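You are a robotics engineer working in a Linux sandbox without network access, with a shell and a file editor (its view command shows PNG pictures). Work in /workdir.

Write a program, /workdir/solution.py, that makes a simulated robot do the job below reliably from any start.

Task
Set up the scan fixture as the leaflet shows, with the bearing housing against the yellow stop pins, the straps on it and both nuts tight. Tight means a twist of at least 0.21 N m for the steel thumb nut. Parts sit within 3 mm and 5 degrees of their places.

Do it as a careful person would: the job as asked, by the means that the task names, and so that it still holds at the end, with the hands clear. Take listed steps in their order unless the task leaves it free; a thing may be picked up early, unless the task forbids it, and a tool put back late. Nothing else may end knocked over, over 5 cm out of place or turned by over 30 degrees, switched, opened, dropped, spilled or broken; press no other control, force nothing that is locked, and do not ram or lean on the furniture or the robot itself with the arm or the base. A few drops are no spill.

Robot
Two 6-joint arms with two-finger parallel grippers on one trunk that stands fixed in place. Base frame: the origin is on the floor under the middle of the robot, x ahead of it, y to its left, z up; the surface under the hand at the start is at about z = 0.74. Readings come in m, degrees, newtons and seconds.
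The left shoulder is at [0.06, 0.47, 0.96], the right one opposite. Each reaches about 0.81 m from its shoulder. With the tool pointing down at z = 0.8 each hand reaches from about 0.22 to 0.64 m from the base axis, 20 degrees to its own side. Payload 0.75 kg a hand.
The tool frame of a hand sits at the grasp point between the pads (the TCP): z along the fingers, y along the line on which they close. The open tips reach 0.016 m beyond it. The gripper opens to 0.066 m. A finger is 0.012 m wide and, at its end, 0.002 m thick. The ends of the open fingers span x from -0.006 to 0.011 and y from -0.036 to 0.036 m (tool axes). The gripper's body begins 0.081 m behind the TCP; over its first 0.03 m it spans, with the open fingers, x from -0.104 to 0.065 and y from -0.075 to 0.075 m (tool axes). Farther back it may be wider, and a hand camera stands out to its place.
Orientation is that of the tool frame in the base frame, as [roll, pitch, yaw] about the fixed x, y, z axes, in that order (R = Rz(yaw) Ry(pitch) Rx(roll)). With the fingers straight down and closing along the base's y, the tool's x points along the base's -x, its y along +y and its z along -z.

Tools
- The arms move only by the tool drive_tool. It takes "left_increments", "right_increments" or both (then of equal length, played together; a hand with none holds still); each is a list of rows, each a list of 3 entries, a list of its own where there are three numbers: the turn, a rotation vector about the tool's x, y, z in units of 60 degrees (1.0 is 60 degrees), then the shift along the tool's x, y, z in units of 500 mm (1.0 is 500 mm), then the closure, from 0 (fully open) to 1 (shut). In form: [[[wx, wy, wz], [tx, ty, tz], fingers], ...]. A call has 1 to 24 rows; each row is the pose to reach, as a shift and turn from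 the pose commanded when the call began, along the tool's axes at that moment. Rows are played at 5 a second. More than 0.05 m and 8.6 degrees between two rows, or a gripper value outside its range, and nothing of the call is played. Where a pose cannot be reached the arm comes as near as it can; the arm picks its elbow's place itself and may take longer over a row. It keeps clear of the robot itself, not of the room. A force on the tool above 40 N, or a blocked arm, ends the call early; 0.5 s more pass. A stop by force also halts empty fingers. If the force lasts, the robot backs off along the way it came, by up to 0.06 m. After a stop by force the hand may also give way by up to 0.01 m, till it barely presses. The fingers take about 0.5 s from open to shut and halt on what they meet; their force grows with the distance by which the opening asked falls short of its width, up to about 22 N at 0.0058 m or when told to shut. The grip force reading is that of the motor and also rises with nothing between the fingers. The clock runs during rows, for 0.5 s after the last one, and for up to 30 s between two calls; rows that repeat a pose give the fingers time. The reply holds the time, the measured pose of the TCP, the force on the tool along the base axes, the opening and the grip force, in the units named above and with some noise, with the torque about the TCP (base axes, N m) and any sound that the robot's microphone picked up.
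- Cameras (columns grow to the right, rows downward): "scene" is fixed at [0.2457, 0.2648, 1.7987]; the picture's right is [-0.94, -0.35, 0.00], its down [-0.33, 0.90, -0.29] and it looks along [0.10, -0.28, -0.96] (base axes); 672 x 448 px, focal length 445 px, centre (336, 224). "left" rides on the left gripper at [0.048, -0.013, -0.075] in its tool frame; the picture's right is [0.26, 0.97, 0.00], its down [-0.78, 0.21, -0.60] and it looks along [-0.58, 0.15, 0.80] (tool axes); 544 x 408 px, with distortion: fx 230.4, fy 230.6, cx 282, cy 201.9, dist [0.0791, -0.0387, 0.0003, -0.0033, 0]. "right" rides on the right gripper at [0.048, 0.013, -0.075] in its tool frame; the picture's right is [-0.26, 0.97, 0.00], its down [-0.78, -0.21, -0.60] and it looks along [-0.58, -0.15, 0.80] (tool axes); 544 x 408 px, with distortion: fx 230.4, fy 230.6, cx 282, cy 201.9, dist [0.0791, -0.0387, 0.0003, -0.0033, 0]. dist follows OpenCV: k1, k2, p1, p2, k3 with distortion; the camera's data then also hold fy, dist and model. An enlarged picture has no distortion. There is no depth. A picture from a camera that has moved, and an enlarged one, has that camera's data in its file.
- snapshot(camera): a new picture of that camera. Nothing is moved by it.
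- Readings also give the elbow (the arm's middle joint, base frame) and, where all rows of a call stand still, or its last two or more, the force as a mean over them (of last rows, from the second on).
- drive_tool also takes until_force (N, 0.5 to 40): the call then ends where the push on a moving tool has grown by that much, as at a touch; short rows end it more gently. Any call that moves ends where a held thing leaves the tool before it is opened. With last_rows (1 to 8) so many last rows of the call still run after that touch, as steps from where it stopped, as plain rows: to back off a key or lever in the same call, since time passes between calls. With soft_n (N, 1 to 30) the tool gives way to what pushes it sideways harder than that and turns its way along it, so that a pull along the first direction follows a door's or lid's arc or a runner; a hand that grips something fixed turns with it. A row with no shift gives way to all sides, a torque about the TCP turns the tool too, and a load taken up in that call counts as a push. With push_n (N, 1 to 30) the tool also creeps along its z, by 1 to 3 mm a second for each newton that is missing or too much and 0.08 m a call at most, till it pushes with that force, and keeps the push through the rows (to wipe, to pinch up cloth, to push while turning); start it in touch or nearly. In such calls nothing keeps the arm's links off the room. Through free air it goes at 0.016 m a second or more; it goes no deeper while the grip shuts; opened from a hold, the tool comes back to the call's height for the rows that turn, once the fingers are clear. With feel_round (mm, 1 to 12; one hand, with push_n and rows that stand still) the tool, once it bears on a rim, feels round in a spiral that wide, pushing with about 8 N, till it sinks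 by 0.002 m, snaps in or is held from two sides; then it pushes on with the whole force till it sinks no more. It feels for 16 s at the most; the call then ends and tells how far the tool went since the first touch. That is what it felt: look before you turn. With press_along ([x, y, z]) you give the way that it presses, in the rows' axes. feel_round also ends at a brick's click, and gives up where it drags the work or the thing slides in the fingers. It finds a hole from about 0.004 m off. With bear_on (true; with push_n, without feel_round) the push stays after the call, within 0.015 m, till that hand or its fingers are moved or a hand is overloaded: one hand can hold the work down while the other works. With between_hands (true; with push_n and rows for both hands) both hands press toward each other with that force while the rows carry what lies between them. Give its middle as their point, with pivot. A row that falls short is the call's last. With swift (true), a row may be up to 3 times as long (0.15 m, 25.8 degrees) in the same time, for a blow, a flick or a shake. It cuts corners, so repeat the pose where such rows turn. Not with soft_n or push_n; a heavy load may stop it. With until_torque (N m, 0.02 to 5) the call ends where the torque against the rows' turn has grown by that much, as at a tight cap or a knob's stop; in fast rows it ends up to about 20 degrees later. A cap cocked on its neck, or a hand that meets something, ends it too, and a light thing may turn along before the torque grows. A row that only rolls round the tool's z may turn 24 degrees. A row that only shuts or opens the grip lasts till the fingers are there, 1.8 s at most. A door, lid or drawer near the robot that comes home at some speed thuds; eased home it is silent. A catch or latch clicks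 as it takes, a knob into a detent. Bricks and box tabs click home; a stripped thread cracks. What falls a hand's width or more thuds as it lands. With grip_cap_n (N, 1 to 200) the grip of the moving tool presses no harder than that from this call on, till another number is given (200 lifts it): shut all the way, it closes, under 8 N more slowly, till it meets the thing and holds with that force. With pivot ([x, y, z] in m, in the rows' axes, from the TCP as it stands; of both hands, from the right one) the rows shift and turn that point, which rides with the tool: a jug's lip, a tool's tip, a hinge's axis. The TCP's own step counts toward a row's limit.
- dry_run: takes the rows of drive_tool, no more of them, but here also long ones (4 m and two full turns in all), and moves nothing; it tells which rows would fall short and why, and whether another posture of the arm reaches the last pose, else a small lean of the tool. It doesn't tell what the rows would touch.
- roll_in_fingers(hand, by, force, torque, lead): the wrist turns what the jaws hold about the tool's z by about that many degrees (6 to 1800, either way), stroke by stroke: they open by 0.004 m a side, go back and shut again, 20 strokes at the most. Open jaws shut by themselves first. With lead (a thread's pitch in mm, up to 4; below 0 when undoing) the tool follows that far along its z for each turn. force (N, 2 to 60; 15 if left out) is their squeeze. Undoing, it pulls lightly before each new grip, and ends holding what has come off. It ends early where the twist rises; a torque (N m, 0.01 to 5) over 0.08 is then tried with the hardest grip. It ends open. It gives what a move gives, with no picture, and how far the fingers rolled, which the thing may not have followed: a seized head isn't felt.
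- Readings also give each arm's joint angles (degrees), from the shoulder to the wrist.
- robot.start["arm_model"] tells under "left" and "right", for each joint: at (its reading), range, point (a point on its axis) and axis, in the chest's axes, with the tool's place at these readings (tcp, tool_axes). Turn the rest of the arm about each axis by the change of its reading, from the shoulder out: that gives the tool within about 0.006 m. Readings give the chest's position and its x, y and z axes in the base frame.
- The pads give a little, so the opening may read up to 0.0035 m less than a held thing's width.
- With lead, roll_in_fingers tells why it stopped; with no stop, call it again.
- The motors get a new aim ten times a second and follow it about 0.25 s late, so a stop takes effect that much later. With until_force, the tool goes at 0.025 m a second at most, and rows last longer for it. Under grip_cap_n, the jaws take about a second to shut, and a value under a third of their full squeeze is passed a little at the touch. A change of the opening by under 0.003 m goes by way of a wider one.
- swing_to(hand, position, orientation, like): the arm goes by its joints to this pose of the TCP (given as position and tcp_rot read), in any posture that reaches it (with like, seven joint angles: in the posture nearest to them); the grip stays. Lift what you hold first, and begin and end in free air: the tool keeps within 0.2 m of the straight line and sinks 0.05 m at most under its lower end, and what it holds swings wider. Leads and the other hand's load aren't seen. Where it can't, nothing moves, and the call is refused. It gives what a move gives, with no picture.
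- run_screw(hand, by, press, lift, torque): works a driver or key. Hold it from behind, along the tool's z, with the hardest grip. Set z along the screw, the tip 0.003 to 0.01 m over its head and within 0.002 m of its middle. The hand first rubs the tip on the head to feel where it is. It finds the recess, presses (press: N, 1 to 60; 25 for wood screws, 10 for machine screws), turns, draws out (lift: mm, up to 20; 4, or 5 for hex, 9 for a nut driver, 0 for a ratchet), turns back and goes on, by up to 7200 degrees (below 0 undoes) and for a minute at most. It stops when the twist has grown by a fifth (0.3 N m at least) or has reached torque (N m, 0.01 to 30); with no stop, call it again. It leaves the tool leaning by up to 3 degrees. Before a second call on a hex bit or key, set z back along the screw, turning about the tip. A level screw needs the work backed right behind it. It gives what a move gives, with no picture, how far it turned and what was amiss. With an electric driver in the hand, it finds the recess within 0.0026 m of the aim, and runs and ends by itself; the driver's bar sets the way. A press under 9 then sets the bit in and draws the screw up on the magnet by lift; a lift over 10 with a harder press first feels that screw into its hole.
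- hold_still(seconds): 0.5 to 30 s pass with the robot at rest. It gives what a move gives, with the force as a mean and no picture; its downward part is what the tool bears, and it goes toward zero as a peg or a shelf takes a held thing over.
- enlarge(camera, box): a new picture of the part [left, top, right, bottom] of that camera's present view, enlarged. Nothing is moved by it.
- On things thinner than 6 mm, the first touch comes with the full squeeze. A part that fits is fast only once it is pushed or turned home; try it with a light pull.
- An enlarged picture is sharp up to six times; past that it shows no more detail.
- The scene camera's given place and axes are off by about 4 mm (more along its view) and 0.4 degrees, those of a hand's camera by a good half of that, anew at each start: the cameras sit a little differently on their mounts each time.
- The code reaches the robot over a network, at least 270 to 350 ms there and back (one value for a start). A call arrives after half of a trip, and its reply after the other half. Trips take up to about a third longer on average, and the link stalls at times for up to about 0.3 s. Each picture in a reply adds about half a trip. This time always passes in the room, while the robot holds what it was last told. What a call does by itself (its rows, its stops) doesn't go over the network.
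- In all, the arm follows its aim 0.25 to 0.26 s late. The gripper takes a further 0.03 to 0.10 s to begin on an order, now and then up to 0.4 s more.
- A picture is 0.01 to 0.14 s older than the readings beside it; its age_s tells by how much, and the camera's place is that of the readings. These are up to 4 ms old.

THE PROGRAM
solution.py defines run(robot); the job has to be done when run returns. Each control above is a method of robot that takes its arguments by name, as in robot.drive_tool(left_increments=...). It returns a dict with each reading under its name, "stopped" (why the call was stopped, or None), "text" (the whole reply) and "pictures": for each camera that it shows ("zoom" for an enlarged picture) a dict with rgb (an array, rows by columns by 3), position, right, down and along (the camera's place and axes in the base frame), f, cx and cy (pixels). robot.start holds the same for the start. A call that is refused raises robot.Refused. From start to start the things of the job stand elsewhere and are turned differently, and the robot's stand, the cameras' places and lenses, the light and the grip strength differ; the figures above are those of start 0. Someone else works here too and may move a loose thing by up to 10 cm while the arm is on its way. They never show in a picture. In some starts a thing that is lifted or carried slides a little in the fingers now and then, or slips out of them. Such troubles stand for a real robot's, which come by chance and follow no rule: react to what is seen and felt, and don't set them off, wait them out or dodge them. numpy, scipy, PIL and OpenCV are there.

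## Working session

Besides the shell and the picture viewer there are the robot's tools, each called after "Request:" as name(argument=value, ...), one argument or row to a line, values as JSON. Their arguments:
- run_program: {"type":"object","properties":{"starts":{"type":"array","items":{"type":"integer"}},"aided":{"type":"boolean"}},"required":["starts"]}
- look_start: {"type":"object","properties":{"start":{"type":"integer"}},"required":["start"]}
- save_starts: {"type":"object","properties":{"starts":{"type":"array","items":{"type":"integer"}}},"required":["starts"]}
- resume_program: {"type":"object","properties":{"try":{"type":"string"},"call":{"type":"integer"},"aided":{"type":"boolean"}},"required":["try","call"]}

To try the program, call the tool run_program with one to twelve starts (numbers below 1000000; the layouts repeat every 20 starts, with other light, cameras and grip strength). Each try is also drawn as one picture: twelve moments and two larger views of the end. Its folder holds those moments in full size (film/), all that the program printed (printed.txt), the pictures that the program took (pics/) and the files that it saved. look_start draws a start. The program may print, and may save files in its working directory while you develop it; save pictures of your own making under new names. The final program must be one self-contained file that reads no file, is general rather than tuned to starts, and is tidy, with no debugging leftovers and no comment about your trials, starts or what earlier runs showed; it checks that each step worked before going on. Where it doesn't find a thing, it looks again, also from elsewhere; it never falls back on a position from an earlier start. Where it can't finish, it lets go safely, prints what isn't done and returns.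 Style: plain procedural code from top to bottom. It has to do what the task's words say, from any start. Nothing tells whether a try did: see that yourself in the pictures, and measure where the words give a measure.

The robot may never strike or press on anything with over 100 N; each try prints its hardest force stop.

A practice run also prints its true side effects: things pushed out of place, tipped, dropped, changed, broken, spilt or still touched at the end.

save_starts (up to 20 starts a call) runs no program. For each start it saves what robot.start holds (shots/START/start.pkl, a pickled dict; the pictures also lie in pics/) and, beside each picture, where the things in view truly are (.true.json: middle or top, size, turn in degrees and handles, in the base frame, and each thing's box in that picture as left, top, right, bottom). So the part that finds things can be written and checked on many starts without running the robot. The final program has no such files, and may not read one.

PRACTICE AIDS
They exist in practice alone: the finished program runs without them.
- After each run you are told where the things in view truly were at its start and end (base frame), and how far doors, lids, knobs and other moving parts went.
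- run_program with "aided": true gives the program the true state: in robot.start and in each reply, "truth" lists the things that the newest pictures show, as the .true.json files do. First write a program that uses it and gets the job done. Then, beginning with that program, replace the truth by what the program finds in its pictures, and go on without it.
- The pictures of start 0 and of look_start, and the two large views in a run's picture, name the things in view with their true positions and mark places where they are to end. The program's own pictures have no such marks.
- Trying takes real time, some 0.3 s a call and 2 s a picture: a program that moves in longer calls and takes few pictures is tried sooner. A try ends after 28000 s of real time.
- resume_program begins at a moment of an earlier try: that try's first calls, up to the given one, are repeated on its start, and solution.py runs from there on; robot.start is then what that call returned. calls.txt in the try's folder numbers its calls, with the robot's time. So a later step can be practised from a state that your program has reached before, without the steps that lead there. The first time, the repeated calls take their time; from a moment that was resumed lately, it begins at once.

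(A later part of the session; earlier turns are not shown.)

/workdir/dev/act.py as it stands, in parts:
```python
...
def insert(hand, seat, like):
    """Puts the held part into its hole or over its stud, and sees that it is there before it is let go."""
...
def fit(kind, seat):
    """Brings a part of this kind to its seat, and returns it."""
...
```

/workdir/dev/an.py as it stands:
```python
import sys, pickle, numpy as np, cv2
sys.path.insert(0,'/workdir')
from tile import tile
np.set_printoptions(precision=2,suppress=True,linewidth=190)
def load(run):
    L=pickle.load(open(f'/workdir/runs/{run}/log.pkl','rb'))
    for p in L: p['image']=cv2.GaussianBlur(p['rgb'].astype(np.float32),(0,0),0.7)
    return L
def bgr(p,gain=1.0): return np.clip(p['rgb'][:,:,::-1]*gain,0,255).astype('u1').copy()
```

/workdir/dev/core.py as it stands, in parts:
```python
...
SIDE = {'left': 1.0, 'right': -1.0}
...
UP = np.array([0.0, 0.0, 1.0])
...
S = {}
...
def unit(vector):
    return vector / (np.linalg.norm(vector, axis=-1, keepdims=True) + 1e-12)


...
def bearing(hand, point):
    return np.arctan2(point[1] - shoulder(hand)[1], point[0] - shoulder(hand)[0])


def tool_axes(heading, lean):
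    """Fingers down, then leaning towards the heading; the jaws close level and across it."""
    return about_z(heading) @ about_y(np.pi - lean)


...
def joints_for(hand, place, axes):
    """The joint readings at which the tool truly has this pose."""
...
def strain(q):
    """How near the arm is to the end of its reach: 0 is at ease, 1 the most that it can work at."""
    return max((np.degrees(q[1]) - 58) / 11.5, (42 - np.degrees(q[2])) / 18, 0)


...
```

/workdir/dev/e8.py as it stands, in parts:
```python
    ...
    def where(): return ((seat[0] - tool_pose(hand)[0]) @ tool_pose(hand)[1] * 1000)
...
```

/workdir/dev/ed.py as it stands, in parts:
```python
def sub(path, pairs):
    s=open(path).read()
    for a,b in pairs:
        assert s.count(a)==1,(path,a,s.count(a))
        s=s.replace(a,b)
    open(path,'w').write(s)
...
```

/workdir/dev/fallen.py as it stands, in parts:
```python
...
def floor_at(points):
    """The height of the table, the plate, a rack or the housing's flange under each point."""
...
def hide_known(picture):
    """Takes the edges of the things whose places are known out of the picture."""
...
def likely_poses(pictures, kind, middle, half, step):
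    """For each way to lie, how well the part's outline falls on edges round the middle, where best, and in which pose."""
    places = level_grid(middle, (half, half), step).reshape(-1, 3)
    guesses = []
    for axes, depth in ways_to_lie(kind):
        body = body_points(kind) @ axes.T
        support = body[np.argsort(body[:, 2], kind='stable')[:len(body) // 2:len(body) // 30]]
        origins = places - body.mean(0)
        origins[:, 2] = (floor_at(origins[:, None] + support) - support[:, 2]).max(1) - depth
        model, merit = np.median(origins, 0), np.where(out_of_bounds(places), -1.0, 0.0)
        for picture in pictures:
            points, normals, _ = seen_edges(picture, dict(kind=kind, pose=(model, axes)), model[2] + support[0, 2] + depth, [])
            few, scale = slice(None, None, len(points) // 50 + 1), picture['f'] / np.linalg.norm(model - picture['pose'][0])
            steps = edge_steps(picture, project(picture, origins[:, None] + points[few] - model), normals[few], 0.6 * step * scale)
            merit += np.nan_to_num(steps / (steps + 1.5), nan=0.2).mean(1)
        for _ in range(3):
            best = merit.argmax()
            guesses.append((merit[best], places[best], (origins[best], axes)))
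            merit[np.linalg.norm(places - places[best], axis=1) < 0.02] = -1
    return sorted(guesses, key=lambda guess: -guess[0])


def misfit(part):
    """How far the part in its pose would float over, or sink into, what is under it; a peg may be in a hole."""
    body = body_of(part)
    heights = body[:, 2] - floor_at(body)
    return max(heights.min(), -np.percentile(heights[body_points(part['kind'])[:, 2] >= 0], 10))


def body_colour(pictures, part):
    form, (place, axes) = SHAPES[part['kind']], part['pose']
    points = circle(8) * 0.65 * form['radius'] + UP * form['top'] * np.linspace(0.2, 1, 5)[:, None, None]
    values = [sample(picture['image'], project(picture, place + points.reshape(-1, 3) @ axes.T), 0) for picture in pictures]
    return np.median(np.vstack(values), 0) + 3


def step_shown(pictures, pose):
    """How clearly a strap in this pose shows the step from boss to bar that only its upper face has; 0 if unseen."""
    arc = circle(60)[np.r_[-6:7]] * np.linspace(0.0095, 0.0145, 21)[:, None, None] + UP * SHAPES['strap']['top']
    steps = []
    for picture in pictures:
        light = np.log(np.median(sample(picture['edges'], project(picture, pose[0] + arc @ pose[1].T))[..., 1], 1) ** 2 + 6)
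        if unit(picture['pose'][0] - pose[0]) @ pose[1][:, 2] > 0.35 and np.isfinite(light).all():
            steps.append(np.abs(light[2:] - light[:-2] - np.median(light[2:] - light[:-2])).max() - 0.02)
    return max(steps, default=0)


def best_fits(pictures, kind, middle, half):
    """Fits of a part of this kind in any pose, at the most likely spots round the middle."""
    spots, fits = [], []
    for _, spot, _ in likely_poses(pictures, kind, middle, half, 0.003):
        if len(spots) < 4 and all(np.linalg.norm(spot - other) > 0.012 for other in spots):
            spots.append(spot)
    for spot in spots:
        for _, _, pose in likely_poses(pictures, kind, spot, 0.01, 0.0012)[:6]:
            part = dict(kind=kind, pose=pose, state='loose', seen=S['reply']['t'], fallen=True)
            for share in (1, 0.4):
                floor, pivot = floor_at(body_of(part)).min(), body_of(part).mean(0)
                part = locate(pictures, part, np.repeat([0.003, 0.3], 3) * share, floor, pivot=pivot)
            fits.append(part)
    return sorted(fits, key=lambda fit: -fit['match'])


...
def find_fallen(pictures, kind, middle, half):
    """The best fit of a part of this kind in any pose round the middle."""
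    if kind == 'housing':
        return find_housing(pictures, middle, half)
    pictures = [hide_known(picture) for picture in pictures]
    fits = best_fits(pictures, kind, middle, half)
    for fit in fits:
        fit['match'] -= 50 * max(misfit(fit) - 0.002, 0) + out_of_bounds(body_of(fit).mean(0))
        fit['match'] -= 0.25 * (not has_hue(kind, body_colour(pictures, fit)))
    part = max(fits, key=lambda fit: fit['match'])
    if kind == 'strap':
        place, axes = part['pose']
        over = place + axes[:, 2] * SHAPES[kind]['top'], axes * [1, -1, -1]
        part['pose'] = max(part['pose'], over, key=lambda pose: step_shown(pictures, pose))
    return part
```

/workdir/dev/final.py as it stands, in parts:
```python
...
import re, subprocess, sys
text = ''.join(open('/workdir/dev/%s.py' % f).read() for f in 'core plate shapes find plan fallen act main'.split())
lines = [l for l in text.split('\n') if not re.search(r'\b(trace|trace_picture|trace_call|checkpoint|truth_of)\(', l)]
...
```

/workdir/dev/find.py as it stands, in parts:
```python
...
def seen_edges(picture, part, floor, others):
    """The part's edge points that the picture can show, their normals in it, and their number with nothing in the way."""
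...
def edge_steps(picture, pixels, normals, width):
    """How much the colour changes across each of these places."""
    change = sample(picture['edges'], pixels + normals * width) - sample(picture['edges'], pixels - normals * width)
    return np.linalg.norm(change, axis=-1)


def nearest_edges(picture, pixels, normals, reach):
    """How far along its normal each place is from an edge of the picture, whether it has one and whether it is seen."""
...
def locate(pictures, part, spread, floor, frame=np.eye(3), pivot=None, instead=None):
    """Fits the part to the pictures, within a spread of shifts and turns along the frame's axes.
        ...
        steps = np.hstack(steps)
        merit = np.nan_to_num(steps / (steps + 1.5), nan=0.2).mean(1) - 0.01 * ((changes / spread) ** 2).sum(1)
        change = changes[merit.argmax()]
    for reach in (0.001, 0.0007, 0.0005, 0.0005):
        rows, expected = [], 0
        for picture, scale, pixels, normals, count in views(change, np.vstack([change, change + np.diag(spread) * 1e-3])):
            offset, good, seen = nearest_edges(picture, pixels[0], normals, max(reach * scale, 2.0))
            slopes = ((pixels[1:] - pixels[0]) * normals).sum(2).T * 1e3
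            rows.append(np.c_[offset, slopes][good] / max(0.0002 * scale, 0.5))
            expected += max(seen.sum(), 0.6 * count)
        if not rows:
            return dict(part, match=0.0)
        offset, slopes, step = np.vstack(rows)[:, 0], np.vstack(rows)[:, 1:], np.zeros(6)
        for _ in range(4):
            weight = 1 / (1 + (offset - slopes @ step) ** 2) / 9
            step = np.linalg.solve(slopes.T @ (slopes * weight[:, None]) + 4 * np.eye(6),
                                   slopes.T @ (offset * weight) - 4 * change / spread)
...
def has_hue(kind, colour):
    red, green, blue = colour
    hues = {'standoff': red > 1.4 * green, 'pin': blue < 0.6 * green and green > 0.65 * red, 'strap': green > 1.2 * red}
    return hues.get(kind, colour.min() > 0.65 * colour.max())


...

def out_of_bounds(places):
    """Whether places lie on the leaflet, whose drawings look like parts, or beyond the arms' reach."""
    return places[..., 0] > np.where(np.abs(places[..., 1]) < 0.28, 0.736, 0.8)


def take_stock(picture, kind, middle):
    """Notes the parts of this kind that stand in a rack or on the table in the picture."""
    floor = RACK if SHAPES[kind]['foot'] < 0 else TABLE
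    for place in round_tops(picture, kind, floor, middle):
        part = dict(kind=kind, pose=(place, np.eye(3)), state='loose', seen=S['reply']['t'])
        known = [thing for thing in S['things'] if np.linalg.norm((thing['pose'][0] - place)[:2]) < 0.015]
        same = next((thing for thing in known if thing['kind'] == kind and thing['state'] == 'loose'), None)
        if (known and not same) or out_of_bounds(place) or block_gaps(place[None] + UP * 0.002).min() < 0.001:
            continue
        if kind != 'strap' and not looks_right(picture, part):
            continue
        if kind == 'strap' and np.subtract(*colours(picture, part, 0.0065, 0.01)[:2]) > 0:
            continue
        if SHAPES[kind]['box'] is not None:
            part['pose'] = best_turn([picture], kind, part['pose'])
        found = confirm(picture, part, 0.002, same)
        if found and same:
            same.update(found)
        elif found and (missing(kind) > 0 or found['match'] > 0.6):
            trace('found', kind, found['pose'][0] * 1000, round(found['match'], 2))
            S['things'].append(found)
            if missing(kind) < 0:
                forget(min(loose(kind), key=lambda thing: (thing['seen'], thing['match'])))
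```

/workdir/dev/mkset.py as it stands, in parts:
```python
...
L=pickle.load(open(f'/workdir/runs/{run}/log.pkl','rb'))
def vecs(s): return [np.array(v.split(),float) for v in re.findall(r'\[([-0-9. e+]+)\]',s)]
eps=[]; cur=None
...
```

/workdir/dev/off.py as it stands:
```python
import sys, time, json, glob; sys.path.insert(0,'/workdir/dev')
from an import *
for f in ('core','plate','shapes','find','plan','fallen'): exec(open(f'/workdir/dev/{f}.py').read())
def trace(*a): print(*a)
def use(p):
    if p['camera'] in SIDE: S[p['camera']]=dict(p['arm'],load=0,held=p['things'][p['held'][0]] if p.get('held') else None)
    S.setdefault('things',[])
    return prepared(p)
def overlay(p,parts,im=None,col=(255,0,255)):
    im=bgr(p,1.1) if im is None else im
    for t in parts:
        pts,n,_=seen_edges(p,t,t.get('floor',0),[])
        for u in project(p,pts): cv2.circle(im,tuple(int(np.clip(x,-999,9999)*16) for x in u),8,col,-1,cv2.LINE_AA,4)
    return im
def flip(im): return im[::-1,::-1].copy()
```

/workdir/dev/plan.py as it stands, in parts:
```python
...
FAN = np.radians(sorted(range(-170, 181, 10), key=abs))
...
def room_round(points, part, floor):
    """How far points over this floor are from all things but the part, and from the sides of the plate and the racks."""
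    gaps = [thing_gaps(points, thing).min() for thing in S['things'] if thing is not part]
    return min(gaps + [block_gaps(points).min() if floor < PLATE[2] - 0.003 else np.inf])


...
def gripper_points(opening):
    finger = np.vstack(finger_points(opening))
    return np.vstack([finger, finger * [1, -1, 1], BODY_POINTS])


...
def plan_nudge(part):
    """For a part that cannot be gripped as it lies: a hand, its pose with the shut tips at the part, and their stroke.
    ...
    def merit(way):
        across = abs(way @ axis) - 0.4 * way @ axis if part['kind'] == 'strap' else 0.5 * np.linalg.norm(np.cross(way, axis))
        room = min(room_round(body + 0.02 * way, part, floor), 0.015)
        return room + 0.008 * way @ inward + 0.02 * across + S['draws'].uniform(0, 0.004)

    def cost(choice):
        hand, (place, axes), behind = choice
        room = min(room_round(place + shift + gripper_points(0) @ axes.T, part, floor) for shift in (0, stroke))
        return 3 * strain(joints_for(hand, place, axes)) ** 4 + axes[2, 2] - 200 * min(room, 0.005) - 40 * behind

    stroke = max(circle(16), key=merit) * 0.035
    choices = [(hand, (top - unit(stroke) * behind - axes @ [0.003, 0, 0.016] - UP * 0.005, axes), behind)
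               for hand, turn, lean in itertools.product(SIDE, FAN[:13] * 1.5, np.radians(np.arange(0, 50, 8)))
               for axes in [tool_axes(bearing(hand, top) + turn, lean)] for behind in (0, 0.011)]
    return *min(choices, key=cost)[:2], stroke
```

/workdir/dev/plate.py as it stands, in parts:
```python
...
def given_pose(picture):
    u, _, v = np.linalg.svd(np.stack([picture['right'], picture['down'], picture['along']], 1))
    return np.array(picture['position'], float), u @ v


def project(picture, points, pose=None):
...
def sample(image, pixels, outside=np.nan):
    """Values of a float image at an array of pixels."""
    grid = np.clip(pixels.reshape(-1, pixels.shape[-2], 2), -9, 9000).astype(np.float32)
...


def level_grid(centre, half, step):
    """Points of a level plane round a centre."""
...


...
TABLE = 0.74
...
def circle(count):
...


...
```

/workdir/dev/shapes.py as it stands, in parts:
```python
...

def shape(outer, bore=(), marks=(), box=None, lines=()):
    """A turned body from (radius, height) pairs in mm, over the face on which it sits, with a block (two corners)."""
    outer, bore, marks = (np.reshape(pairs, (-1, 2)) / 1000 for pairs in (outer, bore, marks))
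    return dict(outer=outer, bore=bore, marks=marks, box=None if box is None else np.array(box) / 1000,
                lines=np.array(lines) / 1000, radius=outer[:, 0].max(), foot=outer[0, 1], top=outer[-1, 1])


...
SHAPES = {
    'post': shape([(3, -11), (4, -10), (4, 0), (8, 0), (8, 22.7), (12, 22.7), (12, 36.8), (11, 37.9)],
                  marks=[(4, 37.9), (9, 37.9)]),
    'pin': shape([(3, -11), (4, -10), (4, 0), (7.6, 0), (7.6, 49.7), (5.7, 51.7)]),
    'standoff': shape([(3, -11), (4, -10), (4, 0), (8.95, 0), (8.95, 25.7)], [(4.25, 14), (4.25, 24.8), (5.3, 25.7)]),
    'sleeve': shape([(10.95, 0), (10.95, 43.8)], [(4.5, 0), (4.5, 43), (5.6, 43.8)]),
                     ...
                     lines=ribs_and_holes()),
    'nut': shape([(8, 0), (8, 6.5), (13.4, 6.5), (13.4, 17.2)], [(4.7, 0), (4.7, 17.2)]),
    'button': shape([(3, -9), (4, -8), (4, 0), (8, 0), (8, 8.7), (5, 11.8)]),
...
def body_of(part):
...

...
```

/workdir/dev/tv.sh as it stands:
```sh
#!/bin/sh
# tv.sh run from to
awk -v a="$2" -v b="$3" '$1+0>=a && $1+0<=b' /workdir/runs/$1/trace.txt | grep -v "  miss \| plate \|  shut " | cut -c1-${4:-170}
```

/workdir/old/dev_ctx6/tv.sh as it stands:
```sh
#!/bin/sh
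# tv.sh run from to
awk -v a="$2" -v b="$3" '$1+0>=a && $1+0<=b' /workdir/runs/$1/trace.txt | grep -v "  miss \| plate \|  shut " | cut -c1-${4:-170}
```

```bash
cd /workdir; export OMP_NUM_THREADS=1 OPENBLAS_NUM_THREADS=1; cat > /tmp/x5.py <<'E'
import sys,re; sys.path.insert(0,'/workdir/dev')
from off import *
import os
cv2.setNumThreads(1)
def feats(ps,part):
    out=[]
    A=[];B=[];G=[];O=[]
    for p in ps:
        pts,n,count=seen_edges(p,part,floor_at(body_of(part)).min(),S['things'])
        if len(pts)<20: continue
        scale=p['f']/np.linalg.norm(part['pose'][0]-p['pose'][0]); px=project(p,pts)
        off,good,seen=nearest_edges(p,px,n,max(0.0005*scale,2))
        w=max(0.0005*scale,1)
        a=edge_steps(p,px+n*off[:,None]*good[:,None],n,w); b=edge_steps(p,px+n*off[:,None]*good[:,None],n[:,::-1]*[1,-1],w)
        A.append(a[seen]);B.append(b[seen]);G.append(good[seen]);O.append(np.abs(off[seen])/scale*1000)
    a,b,g,o=map(np.concatenate,(A,B,G,O)); ok=np.isfinite(a+b); a,b,g,o=a[ok],b[ok],g[ok],o[ok]
    return [np.mean(g&(o<0.3)),np.mean(g&(o<0.45)),np.mean(g&(o<0.45)&(b<0.5*a)),np.mean((a-b)/(a+b+1)),np.mean((a-b)/(a+b+0.3)),np.mean(np.where(g&(o<0.45),1,0)*(a-b)/(a+b+0.3))]
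R=[]
for f in sorted(glob.glob('/tmp/ds/%s*c.pkl'%sys.argv[1])):
    o=pickle.load(open(f,'rb')); p=o['pics'][0]
    line=[l for l in open(f'/workdir/runs/{o["run"]}/trace.txt') if ' closer ' in l and abs(float(l.split()[0])-o['t'])<0.01][0]
    place,axis=[np.array(v.split(),float) for v in re.findall(r'\[([-0-9. e+]+)\]',line.split('[(')[0])][:2]
    S.update(things=p['things'],blocks=p['blocks'],reply={'t':0})
    ps=[hide_known(use(p)) for p in o['pics']]
    part=dict(kind=o['kind'],pose=(place/1000,Rotation.align_vectors(unit(axis),UP)[0].as_matrix()))
    part=locate(ps,part,np.repeat([0.0003,0.02],3),floor_at(body_of(part)).min())
    true=o['truth'] is not None and np.linalg.norm(o['truth'][0]-place/1000)<0.006
    R.append((true,o['old'],os.path.basename(f)[:-6],np.array([part['match']]+feats(ps,part)),place.round()))
for r in sorted(R,key=lambda r:r[:2]):
    if r[1]>0.3: print(*r)
E
timeout 500 python /tmp/x5.py nut
```

```text
False 0.31 nut_2010_2123 [0.31 0.31 0.33 0.32 0.21 0.25 0.25] [ 370. -144.  774.]
False 0.33 nut_2007_1985 [0.33 0.32 0.38 0.27 0.2  0.26 0.2 ] [720. -46. 759.]
False 0.35 nut_2007_1445 [0.31 0.31 0.36 0.2  0.14 0.17 0.12] [ 722. -138.  760.]
False 0.35 nut_2007_1921 [0.35 0.34 0.44 0.31 0.26 0.3  0.21] [716. -32. 744.]
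False 0.35 nut_2010_1713 [0.32 0.38 0.45 0.29 0.14 0.16 0.18] [554.  -0. 813.]
False 0.36 nut_2007_1499 [0.36 0.36 0.41 0.28 0.2  0.22 0.2 ] [ 722. -137.  761.]
False 0.36 nut_2007_1554 [0.33 0.33 0.43 0.31 0.2  0.23 0.23] [ 723. -137.  760.]
False 0.36 nut_2007_1607 [0.35 0.34 0.39 0.28 0.21 0.24 0.21] [708. -35. 748.]
False 0.36 nut_2007_1868 [0.35 0.35 0.4  0.26 0.15 0.18 0.19] [ 711. -143.  749.]
False 0.36 nut_2007_2440 [0.35 0.35 0.41 0.28 0.2  0.23 0.2 ] [ 722. -139.  762.]
False 0.36 nut_2007_2485 [0.35 0.35 0.42 0.26 0.19 0.22 0.19] [ 722. -138.  761.]
False 0.37 nut_2007_2346 [0.37 0.37 0.44 0.32 0.23 0.26 0.23] [ 722. -204.  761.]
False 0.37 nut_2007_2393 [0.37 0.37 0.43 0.28 0.23 0.26 0.21] [ 734. -198.  762.]
False 0.38 nut_2007_1813 [0.37 0.37 0.44 0.3  0.23 0.26 0.23] [ 735. -198.  762.]
False 0.39 nut_2007_2533 [0.32 0.32 0.39 0.3  0.23 0.28 0.2 ] [713. -30. 747.]
False 0.41 nut_2002_1422 [0.41 0.42 0.53 0.38 0.31 0.39 0.25] [ 610. -344.  739.]
False 0.41 nut_2002_1479 [0.41 0.41 0.52 0.37 0.26 0.34 0.23] [ 616. -344.  741.]
False 0.41 nut_2007_1210 [0.39 0.39 0.47 0.3  0.22 0.24 0.21] [ 723. -204.  759.]
False 0.42 nut_2007_1759 [0.42 0.41 0.48 0.33 0.21 0.25 0.23] [ 711. -209.  747.]
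False 0.44 nut_2007_2265 [0.45 0.44 0.5  0.35 0.19 0.21 0.24] [ 712. -206.  746.]
False 0.44 nut_2011_0996 [0.44 0.44 0.47 0.42 0.3  0.33 0.35] [ 452. -125.  773.]
True 0.47 nut_2003_1508 [0.49 0.49 0.64 0.45 0.34 0.39 0.3 ] [433.  41. 742.]
True 0.52 nut_2003_1451 [0.51 0.5  0.68 0.46 0.39 0.47 0.32] [432.  39. 739.]
True 0.53 nut_2007_1304 [0.55 0.53 0.73 0.58 0.38 0.49 0.37] [ 667. -201.  756.]
True 0.54 nut_2007_2588 [0.54 0.54 0.7  0.52 0.37 0.47 0.35] [ 666. -201.  756.]
True 0.55 nut_2007_2715 [0.54 0.55 0.69 0.51 0.28 0.36 0.32] [379. -65. 754.]
True 0.57 nut_2009_1223 [0.59 0.59 0.77 0.37 0.31 0.35 0.28] [ 460. -213.  739.]
True 0.59 nut_2002_2175 [0.59 0.57 0.76 0.58 0.44 0.5  0.37] [433.  38. 738.]
True 0.6 nut_2011_1217 [0.62 0.62 0.8  0.53 0.29 0.36 0.33] [ 492. -236.  754.]
True 0.61 nut_2007_1064 [0.6  0.61 0.79 0.63 0.43 0.49 0.39] [ 406. -203.  759.]
True 0.62 nut_2005_1195 [0.6  0.61 0.77 0.45 0.32 0.39 0.3 ] [ 597. -310.  739.]
True 0.62 nut_2006_1236 [0.59 0.59 0.81 0.47 0.36 0.41 0.33] [ 534. -172.  739.]
True 0.62 nut_2011_1435 [0.59 0.59 0.78 0.43 0.31 0.37 0.3 ] [ 628. -410.  738.]
True 0.63 nut_2005_1352 [0.6  0.59 0.79 0.47 0.32 0.39 0.31] [ 660. -271.  739.]
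True 0.63 nut_2006_1074 [0.61 0.6  0.8  0.42 0.35 0.4  0.32] [ 528. -266.  739.]
True 0.63 nut_2011_1296 [0.63 0.63 0.8  0.4  0.33 0.38 0.3 ] [ 498. -223.  739.]
True 0.64 nut_2000_1135 [0.63 0.61 0.82 0.55 0.41 0.46 0.36] [339. -36. 739.]
True 0.64 nut_2004_2171 [0.59 0.59 0.83 0.42 0.3  0.36 0.28] [ 674. -357.  738.]
True 0.64 nut_2007_3007 [0.64 0.63 0.83 0.61 0.41 0.48 0.42] [331. -16. 757.]
True 0.64 nut_2011_1504 [0.6  0.6  0.81 0.41 0.32 0.38 0.3 ] [ 626. -408.  738.]
True 0.66 nut_2004_2013 [0.66 0.67 0.84 0.44 0.35 0.4  0.34] [ 504. -193.  739.]
True 0.67 nut_2001_1150 [0.67 0.66 0.86 0.56 0.4  0.47 0.4 ] [ 557. -376.  757.]
True 0.69 nut_2009_1374 [0.7  0.69 0.86 0.51 0.35 0.42 0.36] [ 545. -204.  757.]
True 0.7 nut_2000_1255 [0.69 0.68 0.85 0.58 0.41 0.49 0.42] [ 476. -383.  758.]
```

```bash
cd /workdir; cat > /tmp/x6.py <<'E'
import sys,re; sys.path.insert(0,'/workdir/dev')
from off import *
rows=[]
for name in sys.argv[1:]:
    o=pickle.load(open('/tmp/ds/%s_c.pkl'%name,'rb')); p=o['pics'][0]
    line=[l for l in open(f'/workdir/runs/{o["run"]}/trace.txt') if ' closer ' in l and abs(float(l.split()[0])-o['t'])<0.01][0]
    place,axis=[np.array(v.split(),float) for v in re.findall(r'\[([-0-9. e+]+)\]',line.split('[(')[0])][:2]
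    S.update(things=p['things'],blocks=p['blocks'],reply={'t':0})
    ps=[use(p) for p in o['pics']]
    part=dict(kind=o['kind'],pose=(place/1000,Rotation.align_vectors(unit(axis),UP)[0].as_matrix()))
    rows.append(np.hstack([cv2.resize(flip(overlay(p,[part])),(480,360)) for p in ps]))
cv2.imwrite('/tmp/v1.png',np.vstack(rows))
E
python /tmp/x6.py nut_2002_1422 nut_2003_1451 nut_2011_0996 nut_2007_2715; dev/tv.sh 021_start2002 1352 1500; dev/tv.sh 021_start2002 2000 2200 | grep -v search; dev/tv.sh 021_start2003 1380 1660;
```

```text
1352.8    sits [ 0.28 -0.16  0.86] [-0.71  0.42 -0.66] 0.81
1352.8 == checkpoint 19 (14, 'nut') call 527
1359.2 take right nut lean 3 at [ 615.81 -349.1   739.98] moved [-1.94 -1.3   0.03] 0.7
1368.7 stopped right stopped in row 8 (right hand): the held thing left the tool; the commanded pose is now the measured one
1368.7 DROPPED the nut slipped out of the fingers [ 605.71 -342.92  855.61]
1373.3 == checkpoint 20 ('nut', 'dropped') call 535
1377.9 found nut [ 611.05 -343.95  740.  ] 0.82
1393.6 search nut [ 610.93 -344.06  761.  ] [ 610.33 -343.8   739.39] 0.46
1422.1    closer [ 610.31 -343.5   739.37] [-0.01 -0.03  1.  ] 0.41 []
1448.1 search nut [ 605.71 -342.92  761.  ] [ 611.19 -344.41  738.61] 0.49
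1479.8    closer [ 616.49 -344.01  740.64] [-0.33  0.    0.94] 0.41 []
2071.7 found nut [ 611.35 -343.21  739.99] 0.82
2078.2 take right nut lean 3 at [ 611.35 -343.21  739.99] moved [-2.02 -0.83  0.02] 0.69
2091.6    in hand [-0.54 -0.66 -0.48] [0.01 0.1  0.  ] 0.8
2095.7    pressed [-1.47  0.88 -0.79] [-1.3, -1.6, 5.4]
2099.9    sits [-2.14  0.85  0.  ] [-0.  0. -0.] 0.66
2110.3 take left nut lean 3 at [337.86 -29.15 740.  ] moved [0.43 0.88 0.02] 0.66
2122.9 SOUND heard: thud
2122.9 DROPPED INJECTED nut [494.29  81.92 853.6 ]
2127.1 == checkpoint 21 ('nut', 'dropped') call 709
2129.0 found nut [433.4   37.81 740.01] 0.81
2175.4    closer [433.18  37.62 738.24] [ 0.   -0.01  1.  ] 0.59 []
2193.9 take left nut lean 3 at [433.18  37.62 738.24] moved [ 0.02 -0.24  0.05] 0.6
1389.1 take left nut lean 3 at [338.87 -30.04 740.01] moved [1.17 0.33 0.02] 0.65
1401.6 DROPPED INJECTED nut [493.04  83.41 851.71]
1405.8 == checkpoint 18 ('nut', 'dropped') call 560
1407.8 found nut [432.56  40.13 740.  ] 0.87
1423.1 search nut [432.56  40.13 761.  ] [431.57  39.79 739.6 ] 0.55
1451.7    closer [432.02  39.13 739.33] [-0.02 -0.01  1.  ] 0.52 []
1478.8 search nut [493.04  83.41 761.  ] [432.81  40.05 740.24] 0.64
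1508.8    closer [433.14  41.28 741.58] [-0.06 -0.08  1.  ] 0.47 []
1539.4 search nut [613.04  83.41 761.  ] [589.28  14.27 808.94] 0.25
1573.0 search nut [553.04 187.33 761.  ] [566.98 138.49 764.54] 0.34
1606.6    closer [575.86 141.01 764.84] [ 0.    1.   -0.09] 0.27 []
1637.6 search nut [433.04 187.33 761.  ] [463.85 155.09 771.4 ] 0.26
```

View /tmp/v1.png

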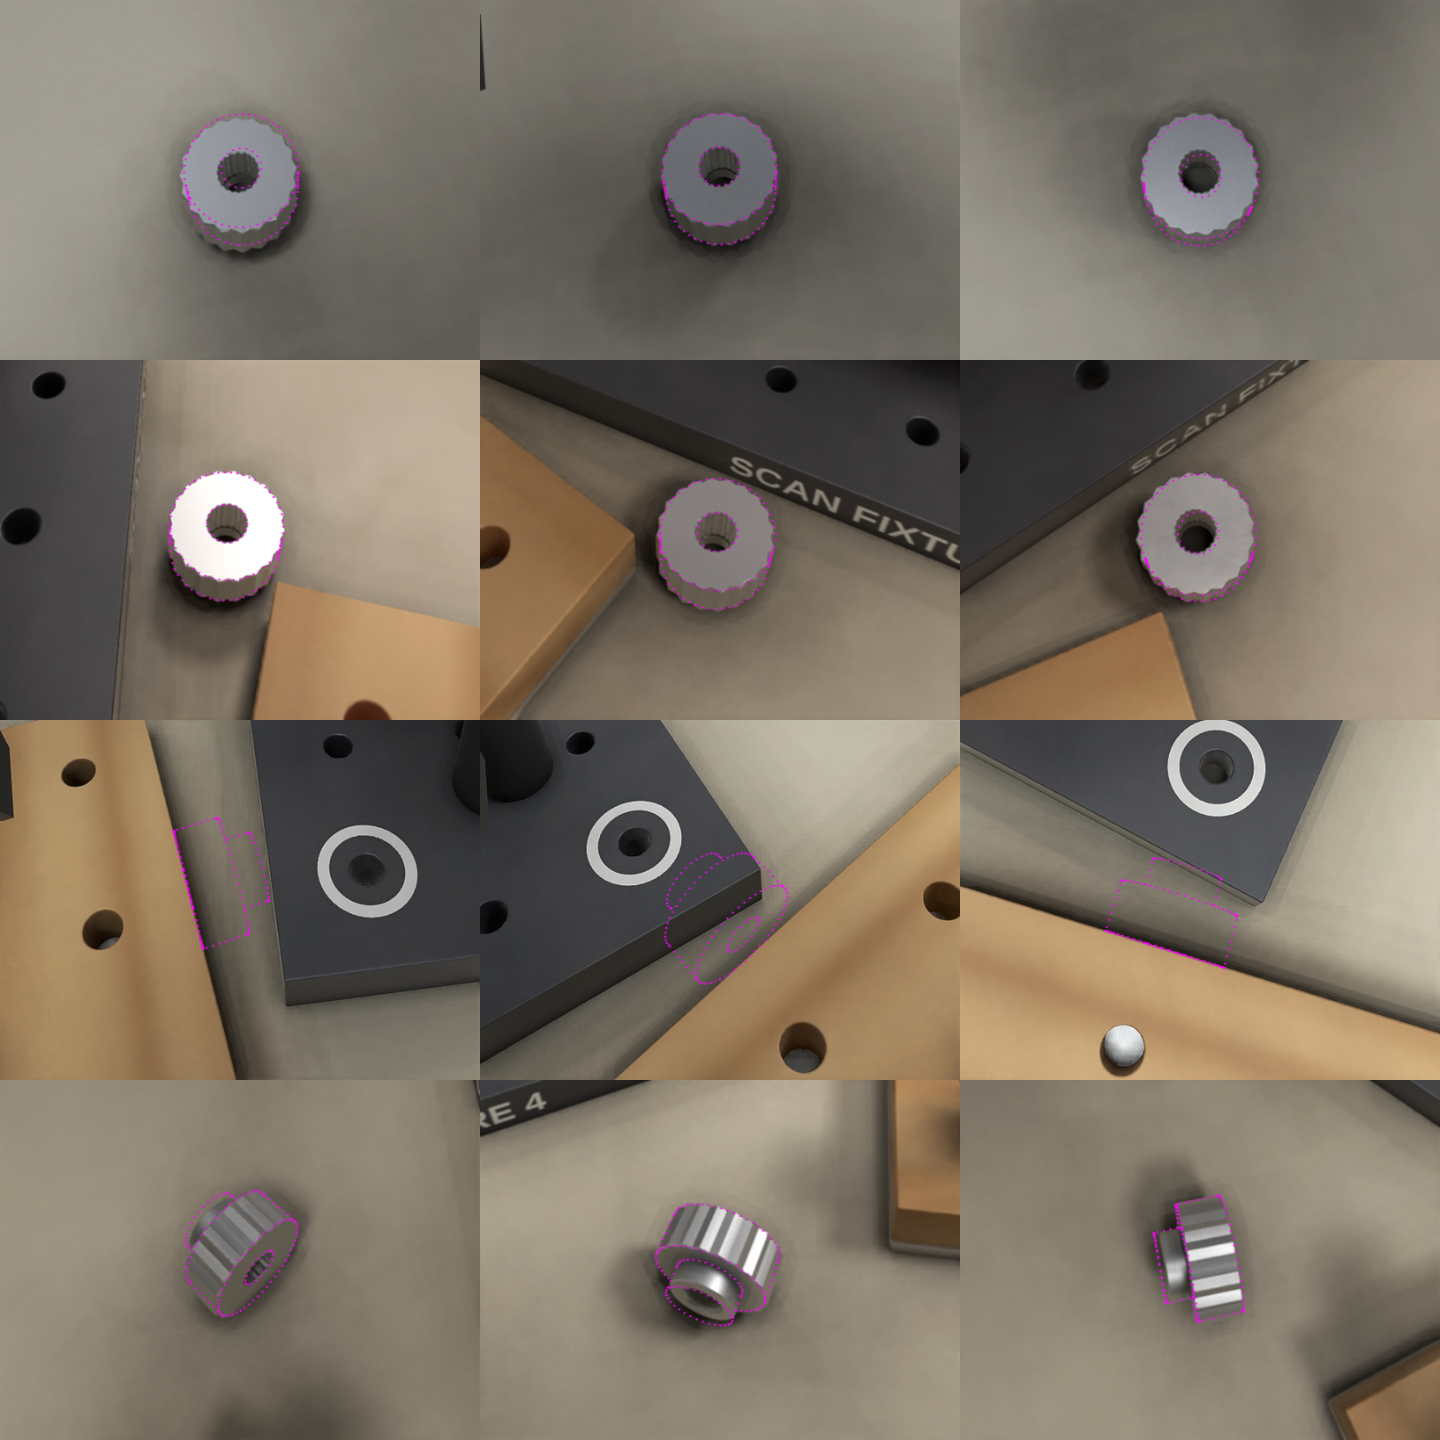

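```bash
cd /workdir; export OMP_NUM_THREADS=1 OPENBLAS_NUM_THREADS=1; cat > /tmp/x7.py <<'E'
import sys,re; sys.path.insert(0,'/workdir/dev')
from off import *
cv2.setNumThreads(1)
D=[]
for name in 'nut_2007_2715 nut_2011_1217 nut_2007_1304 nut_2007_3007 nut_2000_1255 nut_2009_1374 nut_2001_1150 nut_2004_2013 nut_2003_1451'.split():
    o=pickle.load(open('/tmp/ds/%s_c.pkl'%name,'rb')); p=o['pics'][0]
    line=[l for l in open(f'/workdir/runs/{o["run"]}/trace.txt') if ' closer ' in l and abs(float(l.split()[0])-o['t'])<0.01][0]
    place,axis=[np.array(v.split(),float) for v in re.findall(r'\[([-0-9. e+]+)\]',line.split('[(')[0])][:2]
    S.update(things=[],blocks=p['blocks'],reply={'t':0})
    D.append(([use(p) for p in o['pics']],dict(kind='nut',pose=(place/1000,Rotation.align_vectors(unit(axis),UP)[0].as_matrix()))))
def score(v):
    cr,ch,kr,top,br=v
    SHAPES['nut']=shape([(cr,17.2-top),(cr,17.2-top+ch),(kr,17.2-top+ch),(kr,17.2)],[(br,17.2-top),(br,17.2)])
    M=[]
    for ps,part in D:
        f=locate(ps,part,np.repeat([0.001,0.04],3),0)
        M.append(np.mean([locate([p],f,np.repeat([0.0006,1e-6],3),0)['match'] for p in ps]))
    return np.array(M)
v=np.array([8,6.5,13.4,17.2,4.7]); best=score(v); print(v,best,best.mean(),flush=True)
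for step in (0.5,0.25):
  for k in range(5):
    for sg in (-1,1):
        moved=False
        while True:
            w=v.copy(); w[k]+=sg*step; s=score(w)
            if s.mean()>best.mean()+0.002: v,best,moved=w,s,True; print(v,best,best.mean().round(3),flush=True)
            else: break
        if moved: break
E
timeout 570 python /tmp/x7.py
```

```text
[ 8.   6.5 13.4 17.2  4.7] [0.54 0.62 0.56 0.65 0.72 0.68 0.69 0.69 0.6 ] 0.6386546930252968
[ 7.5  6.5 13.4 17.2  4.7] [0.55 0.62 0.57 0.68 0.7  0.7  0.69 0.69 0.6 ] 0.643
[ 7.5  6.  13.4 17.2  4.7] [0.5  0.57 0.62 0.71 0.68 0.72 0.71 0.68 0.61] 0.645
[ 7.5  6.  13.4 16.7  4.7] [0.58 0.66 0.59 0.71 0.7  0.71 0.72 0.69 0.6 ] 0.66
[ 7.75  6.   13.4  16.7   4.7 ] [0.58 0.65 0.61 0.72 0.73 0.73 0.73 0.69 0.6 ] 0.671
```

```bash
cd /workdir; cat dev/ed.py; cp -r dev old/dev_ctx7; cat > /tmp/e.py <<'E'
import sys; sys.path.insert(0,'/workdir/dev')
from ed import *
sub('shapes', '''def shape(outer, bore=(), marks=(), box=None, lines=()):
    """A turned body from (radius, height) pairs in mm, over the face on which it sits, with a block (two corners)."""''',
'''def shape(outer, bore=(), marks=(), box=None, lines=(), rough=0.2):
    """A turned body from (radius, height) pairs in mm, over the face on which it sits, with a block (two corners)."""''')
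sub('shapes', '''lines=np.array(lines) / 1000, radius=outer[:, 0].max(), foot=outer[0, 1], top=outer[-1, 1])''',
'''lines=np.array(lines) / 1000, rough=rough / 1000, radius=outer[:, 0].max(), foot=outer[0, 1], top=outer[-1, 1])''')
sub('shapes', "shape([(8, 0), (8, 6.5), (13.4, 6.5), (13.4, 17.2)], [(4.7, 0), (4.7, 17.2)])", "shape([(7.75, 0), (7.75, 6.1), (13.4, 6.1), (13.4, 16.8)], [(4.7, 0), (4.7, 16.8)], rough=0.27)")
sub('find', "max(0.0002 * scale, 0.5)", "max(SHAPES[part['kind']]['rough'] * scale, 0.5)")
sub('find', '''def out_of_bounds(places):
    """Whether places lie on the leaflet, whose drawings look like parts, or beyond the arms' reach."""
    return places[..., 0] > np.where(np.abs(places[..., 1]) < 0.28, 0.736, 0.8)''',
'''def out_of_bounds(kind, places):
    """Whether places are beyond reach, or higher up the sloping leaflet than such a part can lie; it shows parts too."""
    return places[..., 0] > np.where(np.abs(places[..., 1]) < 0.28, 0.736 if kind == 'strap' else 0.712, 0.8)''')
sub('find', "out_of_bounds(place)", "out_of_bounds(kind, place)")
sub('fallen', "out_of_bounds(places)", "out_of_bounds(kind, places)")
sub('fallen', "out_of_bounds(body_of(fit).mean(0))", "out_of_bounds(kind, body_of(fit).mean(0))")
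sub('fallen', '''            steps = edge_steps(picture, project(picture, origins[:, None] + points[few] - model), normals[few], 0.6 * step * scale)
            merit += np.nan_to_num(steps / (steps + 1.5), nan=0.2).mean(1)
''', '''            pixels = project(picture, origins[:, None] + points[few] - model)
            across, along = (edge_steps(picture, pixels, way, 0.6 * step * scale)
                             for way in (normals[few], normals[few, ::-1] * [1, -1]))
            merit += np.nan_to_num(across / (across + 1.5) - 0.6 * along / (along + 1.5), nan=0.1).mean(1)
''')
sub('fallen', "if len(spots) < 4 and", "if len(spots) < 5 and")
sub('fallen', '''    for fit in fits:
        fit['match'] -= 50 * max(misfit(fit) - 0.002, 0) + out_of_bounds(kind, body_of(fit).mean(0))
        fit['match'] -= 0.25 * (not has_hue(kind, body_colour(pictures, fit)))
    part = max(fits, key=lambda fit: fit['match'])
''', '''    part = max(fits, key=lambda fit: fit['match'] - doubt(pictures, fit))
    floor = floor_at(body_of(part)).min()
    matches = [locate([picture], part, np.repeat([0.0012, 1e-6], 3), floor)['match'] for picture in pictures]
    part['match'] = sum(matches) / max(np.count_nonzero(matches), 2) - doubt(pictures, part)
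''')
sub('fallen', '''def step_shown(''', '''def doubt(pictures, part):
    """What its place and its colour say against a fit."""
    unlike = not has_hue(part['kind'], body_colour(pictures, part))
    return 50 * max(misfit(part) - 0.002, 0) + out_of_bounds(part['kind'], body_of(part).mean(0)) + 0.25 * unlike


def step_shown(''')
E
python /tmp/e.py; python - <<'E'
import json,glob
for f in sorted(glob.glob('/workdir/shots/*/pics/*scene*.true.json'))[:20]:
    d=json.load(open(f)); d=d if isinstance(d,list) else d.get('things',d)
    print(f.split('/')[3],[(t['name'][:14],t.get('centre'),t.get('size'),t.get('yaw')) for t in d if 'leaf' in t['name'] or 'sheet' in t['name'] or 'stand ' in t['name']])
E
```

```text
def sub(path, pairs):
    s=open(path).read()
    for a,b in pairs:
        assert s.count(a)==1,(path,a,s.count(a))
        s=s.replace(a,b)
    open(path,'w').write(s)
def between(path,a,b):
    s=open(path).read(); i=s.index(a); return s[i:s.index(b,i)] if b else s[i:]
0 []
1 []
10 []
11 []
12 []
13 []
14 []
15 []
16 []
17 []
18 []
19 []
2 []
3 []
4 []
5 []
6 []
7 []
8 []
9 []Traceback (most recent call last):
  File "/tmp/e.py", line 3, in <module>
    sub('shapes', '''def shape(outer, bore=(), marks=(), box=None, lines=()):
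    ~~~^^^^^^^^^^^^^^^^^^^^^^^^^^^^^^^^^^^^^^^^^^^^^^^^^^^^^^^^^^^^^^^^^^^^^^
        """A turned body from (radius, height) pairs in mm, over the face on which it sits, with a block (two corners)."""''',
        ^^^^^^^^^^^^^^^^^^^^^^^^^^^^^^^^^^^^^^^^^^^^^^^^^^^^^^^^^^^^^^^^^^^^^^^^^^^^^^^^^^^^^^^^^^^^^^^^^^^^^^^^^^^^^^^^^^^^^^
    '''def shape(outer, bore=(), marks=(), box=None, lines=(), rough=0.2):
    ^^^^^^^^^^^^^^^^^^^^^^^^^^^^^^^^^^^^^^^^^^^^^^^^^^^^^^^^^^^^^^^^^^^^^^
        """A turned body from (radius, height) pairs in mm, over the face on which it sits, with a block (two corners)."""''')
        ^^^^^^^^^^^^^^^^^^^^^^^^^^^^^^^^^^^^^^^^^^^^^^^^^^^^^^^^^^^^^^^^^^^^^^^^^^^^^^^^^^^^^^^^^^^^^^^^^^^^^^^^^^^^^^^^^^^^^^
TypeError: sub() takes 2 positional arguments but 3 were given
```

```bash
cd /workdir; cat > dev/ed.py <<'E'
def sub(name, a, b):
    path='/workdir/dev/%s.py'%name
    s=open(path).read()
    assert s.count(a)==1,(path,a,s.count(a))
    open(path,'w').write(s.replace(a,b))
def between(name,a,b):
    s=open('/workdir/dev/%s.py'%name).read(); i=s.index(a); return s[i:s.index(b,i)] if b else s[i:]
E
python /tmp/e.py; cat > /tmp/x8.py <<'E'
import sys; sys.path.insert(0,'/workdir/dev')
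from off import *
ims=[]
for s in range(20):
    p=dict(pickle.load(open(f'/workdir/shots/{s}/start.pkl','rb'))['pictures']['scene']); p['pose']=given_pose(p)
    g=level_grid(np.array([0.72,0,TABLE]),(0.12,0.33),0.002)
    im=sample(p['rgb'].astype(np.float32),project(p,g),0)[::-1,::-1,::-1].astype('u1').copy()
    for x in (0.712,): cv2.line(im,(0,int((0.84-x)/0.002)),(20,int((0.84-x)/0.002)),(0,0,255)); cv2.line(im,(310,int((0.84-x)/0.002)),(330,int((0.84-x)/0.002)),(0,0,255))
    ims.append(im)
cv2.imwrite('/tmp/v1.png',np.vstack([np.hstack(ims[k:k+4]) for k in range(0,20,4)]))
E
python /tmp/x8.py
```

```text
(no output)
```

View /tmp/v1.png

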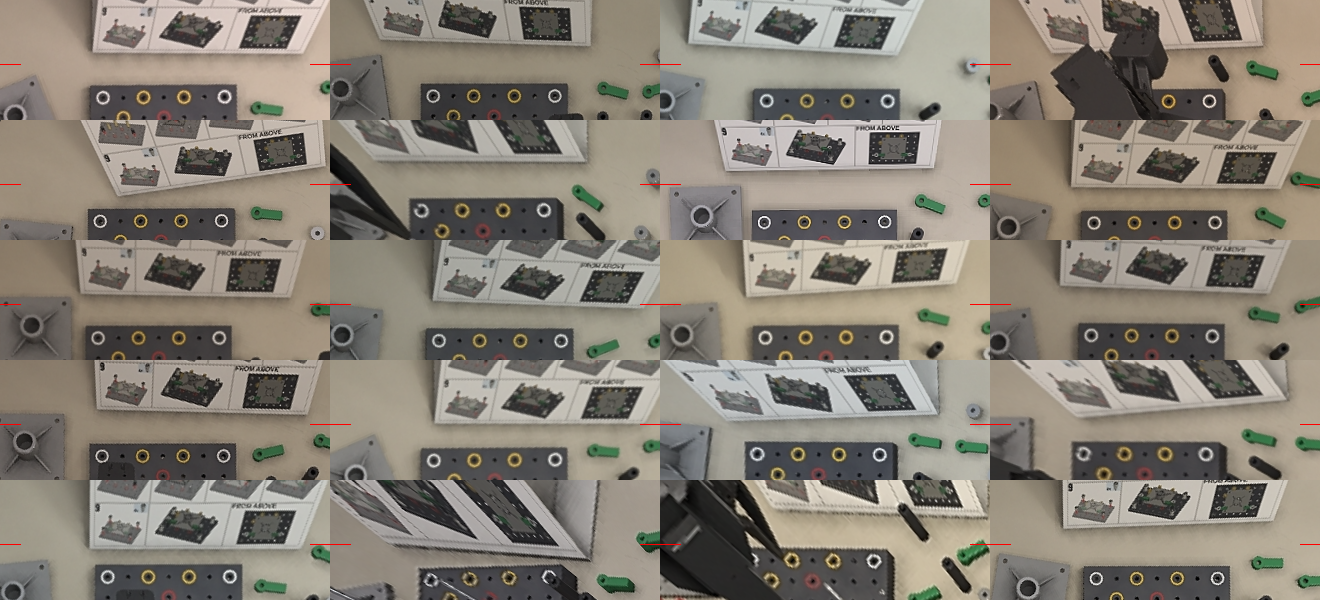

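```bash
cd /workdir; cat > /tmp/e.py <<'E'
import sys; sys.path.insert(0,'/workdir/dev')
from ed import *
sub('find', between('find','def out_of_bounds','\n\n\ndef take_stock'), '''def out_of_bounds(places):
    """Whether places lie on the leaflet, whose drawings look like parts, or beyond the arms' reach."""
    return places[..., 0] > np.where(np.abs(places[..., 1]) < 0.28, 0.736, 0.8)''')
sub('find', "out_of_bounds(kind, place)", "out_of_bounds(place)")
sub('fallen', "out_of_bounds(kind, places)", "out_of_bounds(places)")
sub('fallen', "out_of_bounds(part['kind'], body_of(part).mean(0))", "out_of_bounds(body_of(part).mean(0))")
E
python /tmp/e.py; export OMP_NUM_THREADS=1 OPENBLAS_NUM_THREADS=1; nohup python dev/settest.py 'nut*c.pkl,nut_2007_1[1-5]*s.pkl,post_200[0-8]*c.pkl,post_201*c.pkl,strap*c.pkl' new > /tmp/o1.txt 2>&1 &
sleep 570; cat /tmp/o1.txt
```

```text
(no output)
```

```bash
cd /workdir; cat > /tmp/e.py <<'E'
import sys; sys.path.insert(0,'/workdir/dev')
from ed import *
sub('plan', between('plan','    def cost(choice):',None), '''    def cost(choice):
        hand, (place, axes), stroke, worth = choice
        room = min(room_round(place + shift + gripper_points(0) @ axes.T, part, floor) for shift in (0, stroke))
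        return 3 * strain(joints_for(hand, place, axes)) ** 4 + axes[2, 2] - 200 * min(room, 0.005) - 80 * worth

    ways = sorted(((merit(way), way) for way in circle(16)), key=lambda pair: -pair[0])[:6]
    choices = [(hand, (top - way * behind - axes @ [0.003, 0, 0.016] - UP * 0.005, axes), way * 0.035, worth + behind)
               for hand, turn, lean in itertools.product(SIDE, FAN[:9] * 2, np.radians(np.arange(0, 50, 8)))
               for axes in [tool_axes(bearing(hand, top) + turn, lean)] for worth, way in ways for behind in (0, 0.012)]
    return min(choices, key=cost)[:3]
''')
E
python /tmp/e.py; cat > /tmp/x9.py <<'E'
import sys; sys.path.insert(0,'/workdir/dev')
from off import *
import re
for run,t in (('021_start2009',1661.3),('021_start2009',2194.3),('021_start2009',2600),('021_start2000',1600),('021_start2004',700),('021_start2004',1530),('021_start2005',850),('021_start2011',1220),('021_start2011',1620)):
    lines=open(f'/workdir/runs/{run}/trace.txt').read().split('\n')
    k=next(i for i,l in enumerate(lines) if ' nudge ' in l and float(l.split()[0])>=t-40)
    tt=float(lines[k].split()[0])
    c=[c for c in pickle.load(open(f'/workdir/runs/{run}/ckpt.pkl','rb')) if c['t']<=tt][-1]
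    S.clear(); S.update(c['state'])
    kind=[l for l in lines[:k] if ' search ' in l][-1].split()[2]
    cl=[l for l in lines[:k] if ' closer ' in l][-1]
    place,axis=[np.array(v.split(),float) for v in re.findall(r'\[([-0-9. e+]+)\]',cl.split('[(')[0])][:2]
    if kind=='strap': continue
    part=dict(kind=kind,pose=(place/1000,Rotation.align_vectors(unit(axis),UP)[0].as_matrix()))
    t0=time.process_time(); hand,pose,stroke=plan_nudge(part)
    body=body_of(part); top=body[body[:, 2] > body[:, 2].max() - 0.0015].mean(0)
    print(run,kind,place,axis,'\n   old',lines[k][7:],'\n   new',hand,pose[0]*1000,stroke*1000,'tip-top',(pose[0]+pose[1]@[0.003,0,0.016]-top)*1000,'strain %.2f cpu %.0f'%(strain(joints_for(hand,*pose)),time.process_time()-t0))
E
python /tmp/x9.py; cat /tmp/o1.txt
```

```text
021_start2009 post [ 704.38 -142.54  748.45] [-0.18  0.97  0.18] 
   old nudge right [ 689.56 -113.36  774.07] [-24.75 -24.75   0.  ] 
   new right [ 693.98 -124.48  774.08] [-13.39  32.34   0.  ] tip-top [  4.59 -11.09  -5.  ] strain 0.68 cpu 10
021_start2009 post [ 698.52 -168.86  748.12] [0.19 0.97 0.17] 
   old nudge right [ 696.47 -139.28  773.5 ] [-24.75 -24.75   0.  ] 
   new right [ 701.21 -150.4   773.4 ] [-13.39  32.34   0.  ] tip-top [  4.59 -11.09  -5.  ] strain 0.56 cpu 10
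021_start2009 post [ 695.89 -186.73  748.58] [0.3  0.94 0.15] 
   old nudge right [ 708.84 -157.63  773.21] [-35.   0.   0.] 
   new right [ 708.75 -162.21  773.18] [-32.34  13.39   0.  ] tip-top [11.09 -4.59 -5.  ] strain 0.60 cpu 10
021_start2000 post [ 429.7  -123.04  748.07] [ 0.45 -0.88  0.17] 
   old nudge right [ 458.82 -150.02  776.43] [-32.34 -13.39   0.  ] 
   new right [ 457.26 -148.65  776.68] [-32.34 -13.39   0.  ] tip-top [11.09  4.59 -5.  ] strain 0.00 cpu 10
021_start2004 sleeve [436.23 125.77 750.94] [-0.27 -0.96 -0.  ] 
   old nudge left [432.55 104.04 772.28] [ -0. -35.   0.] 
   new left [421.91  93.27 772.43] [24.75 24.75  0.  ] tip-top [-8.49 -8.49 -5.  ] strain 0.00 cpu 12
021_start2011 nut [ 492.08 -236.28  753.57] [-0.31 -0.95  0.05] 
   old nudge right [ 490.92 -257.18  778.22] [ 0. 35.  0.] 
   new right [ 491.29 -257.92  778.17] [ 0. 35.  0.] tip-top [  0. -12.  -5.] strain 0.00 cpu 13
021_start2011 post [416.01  64.74 748.32] [ 0.53 -0.83  0.17] 
   old nudge left [445.33  30.71 777.07] [-32.34  13.39   0.  ] 
   new left [446.16  30.19 776.95] [-32.34  13.39   0.  ] tip-top [11.09 -4.59 -5.  ] strain 0.00 cpu 13
```

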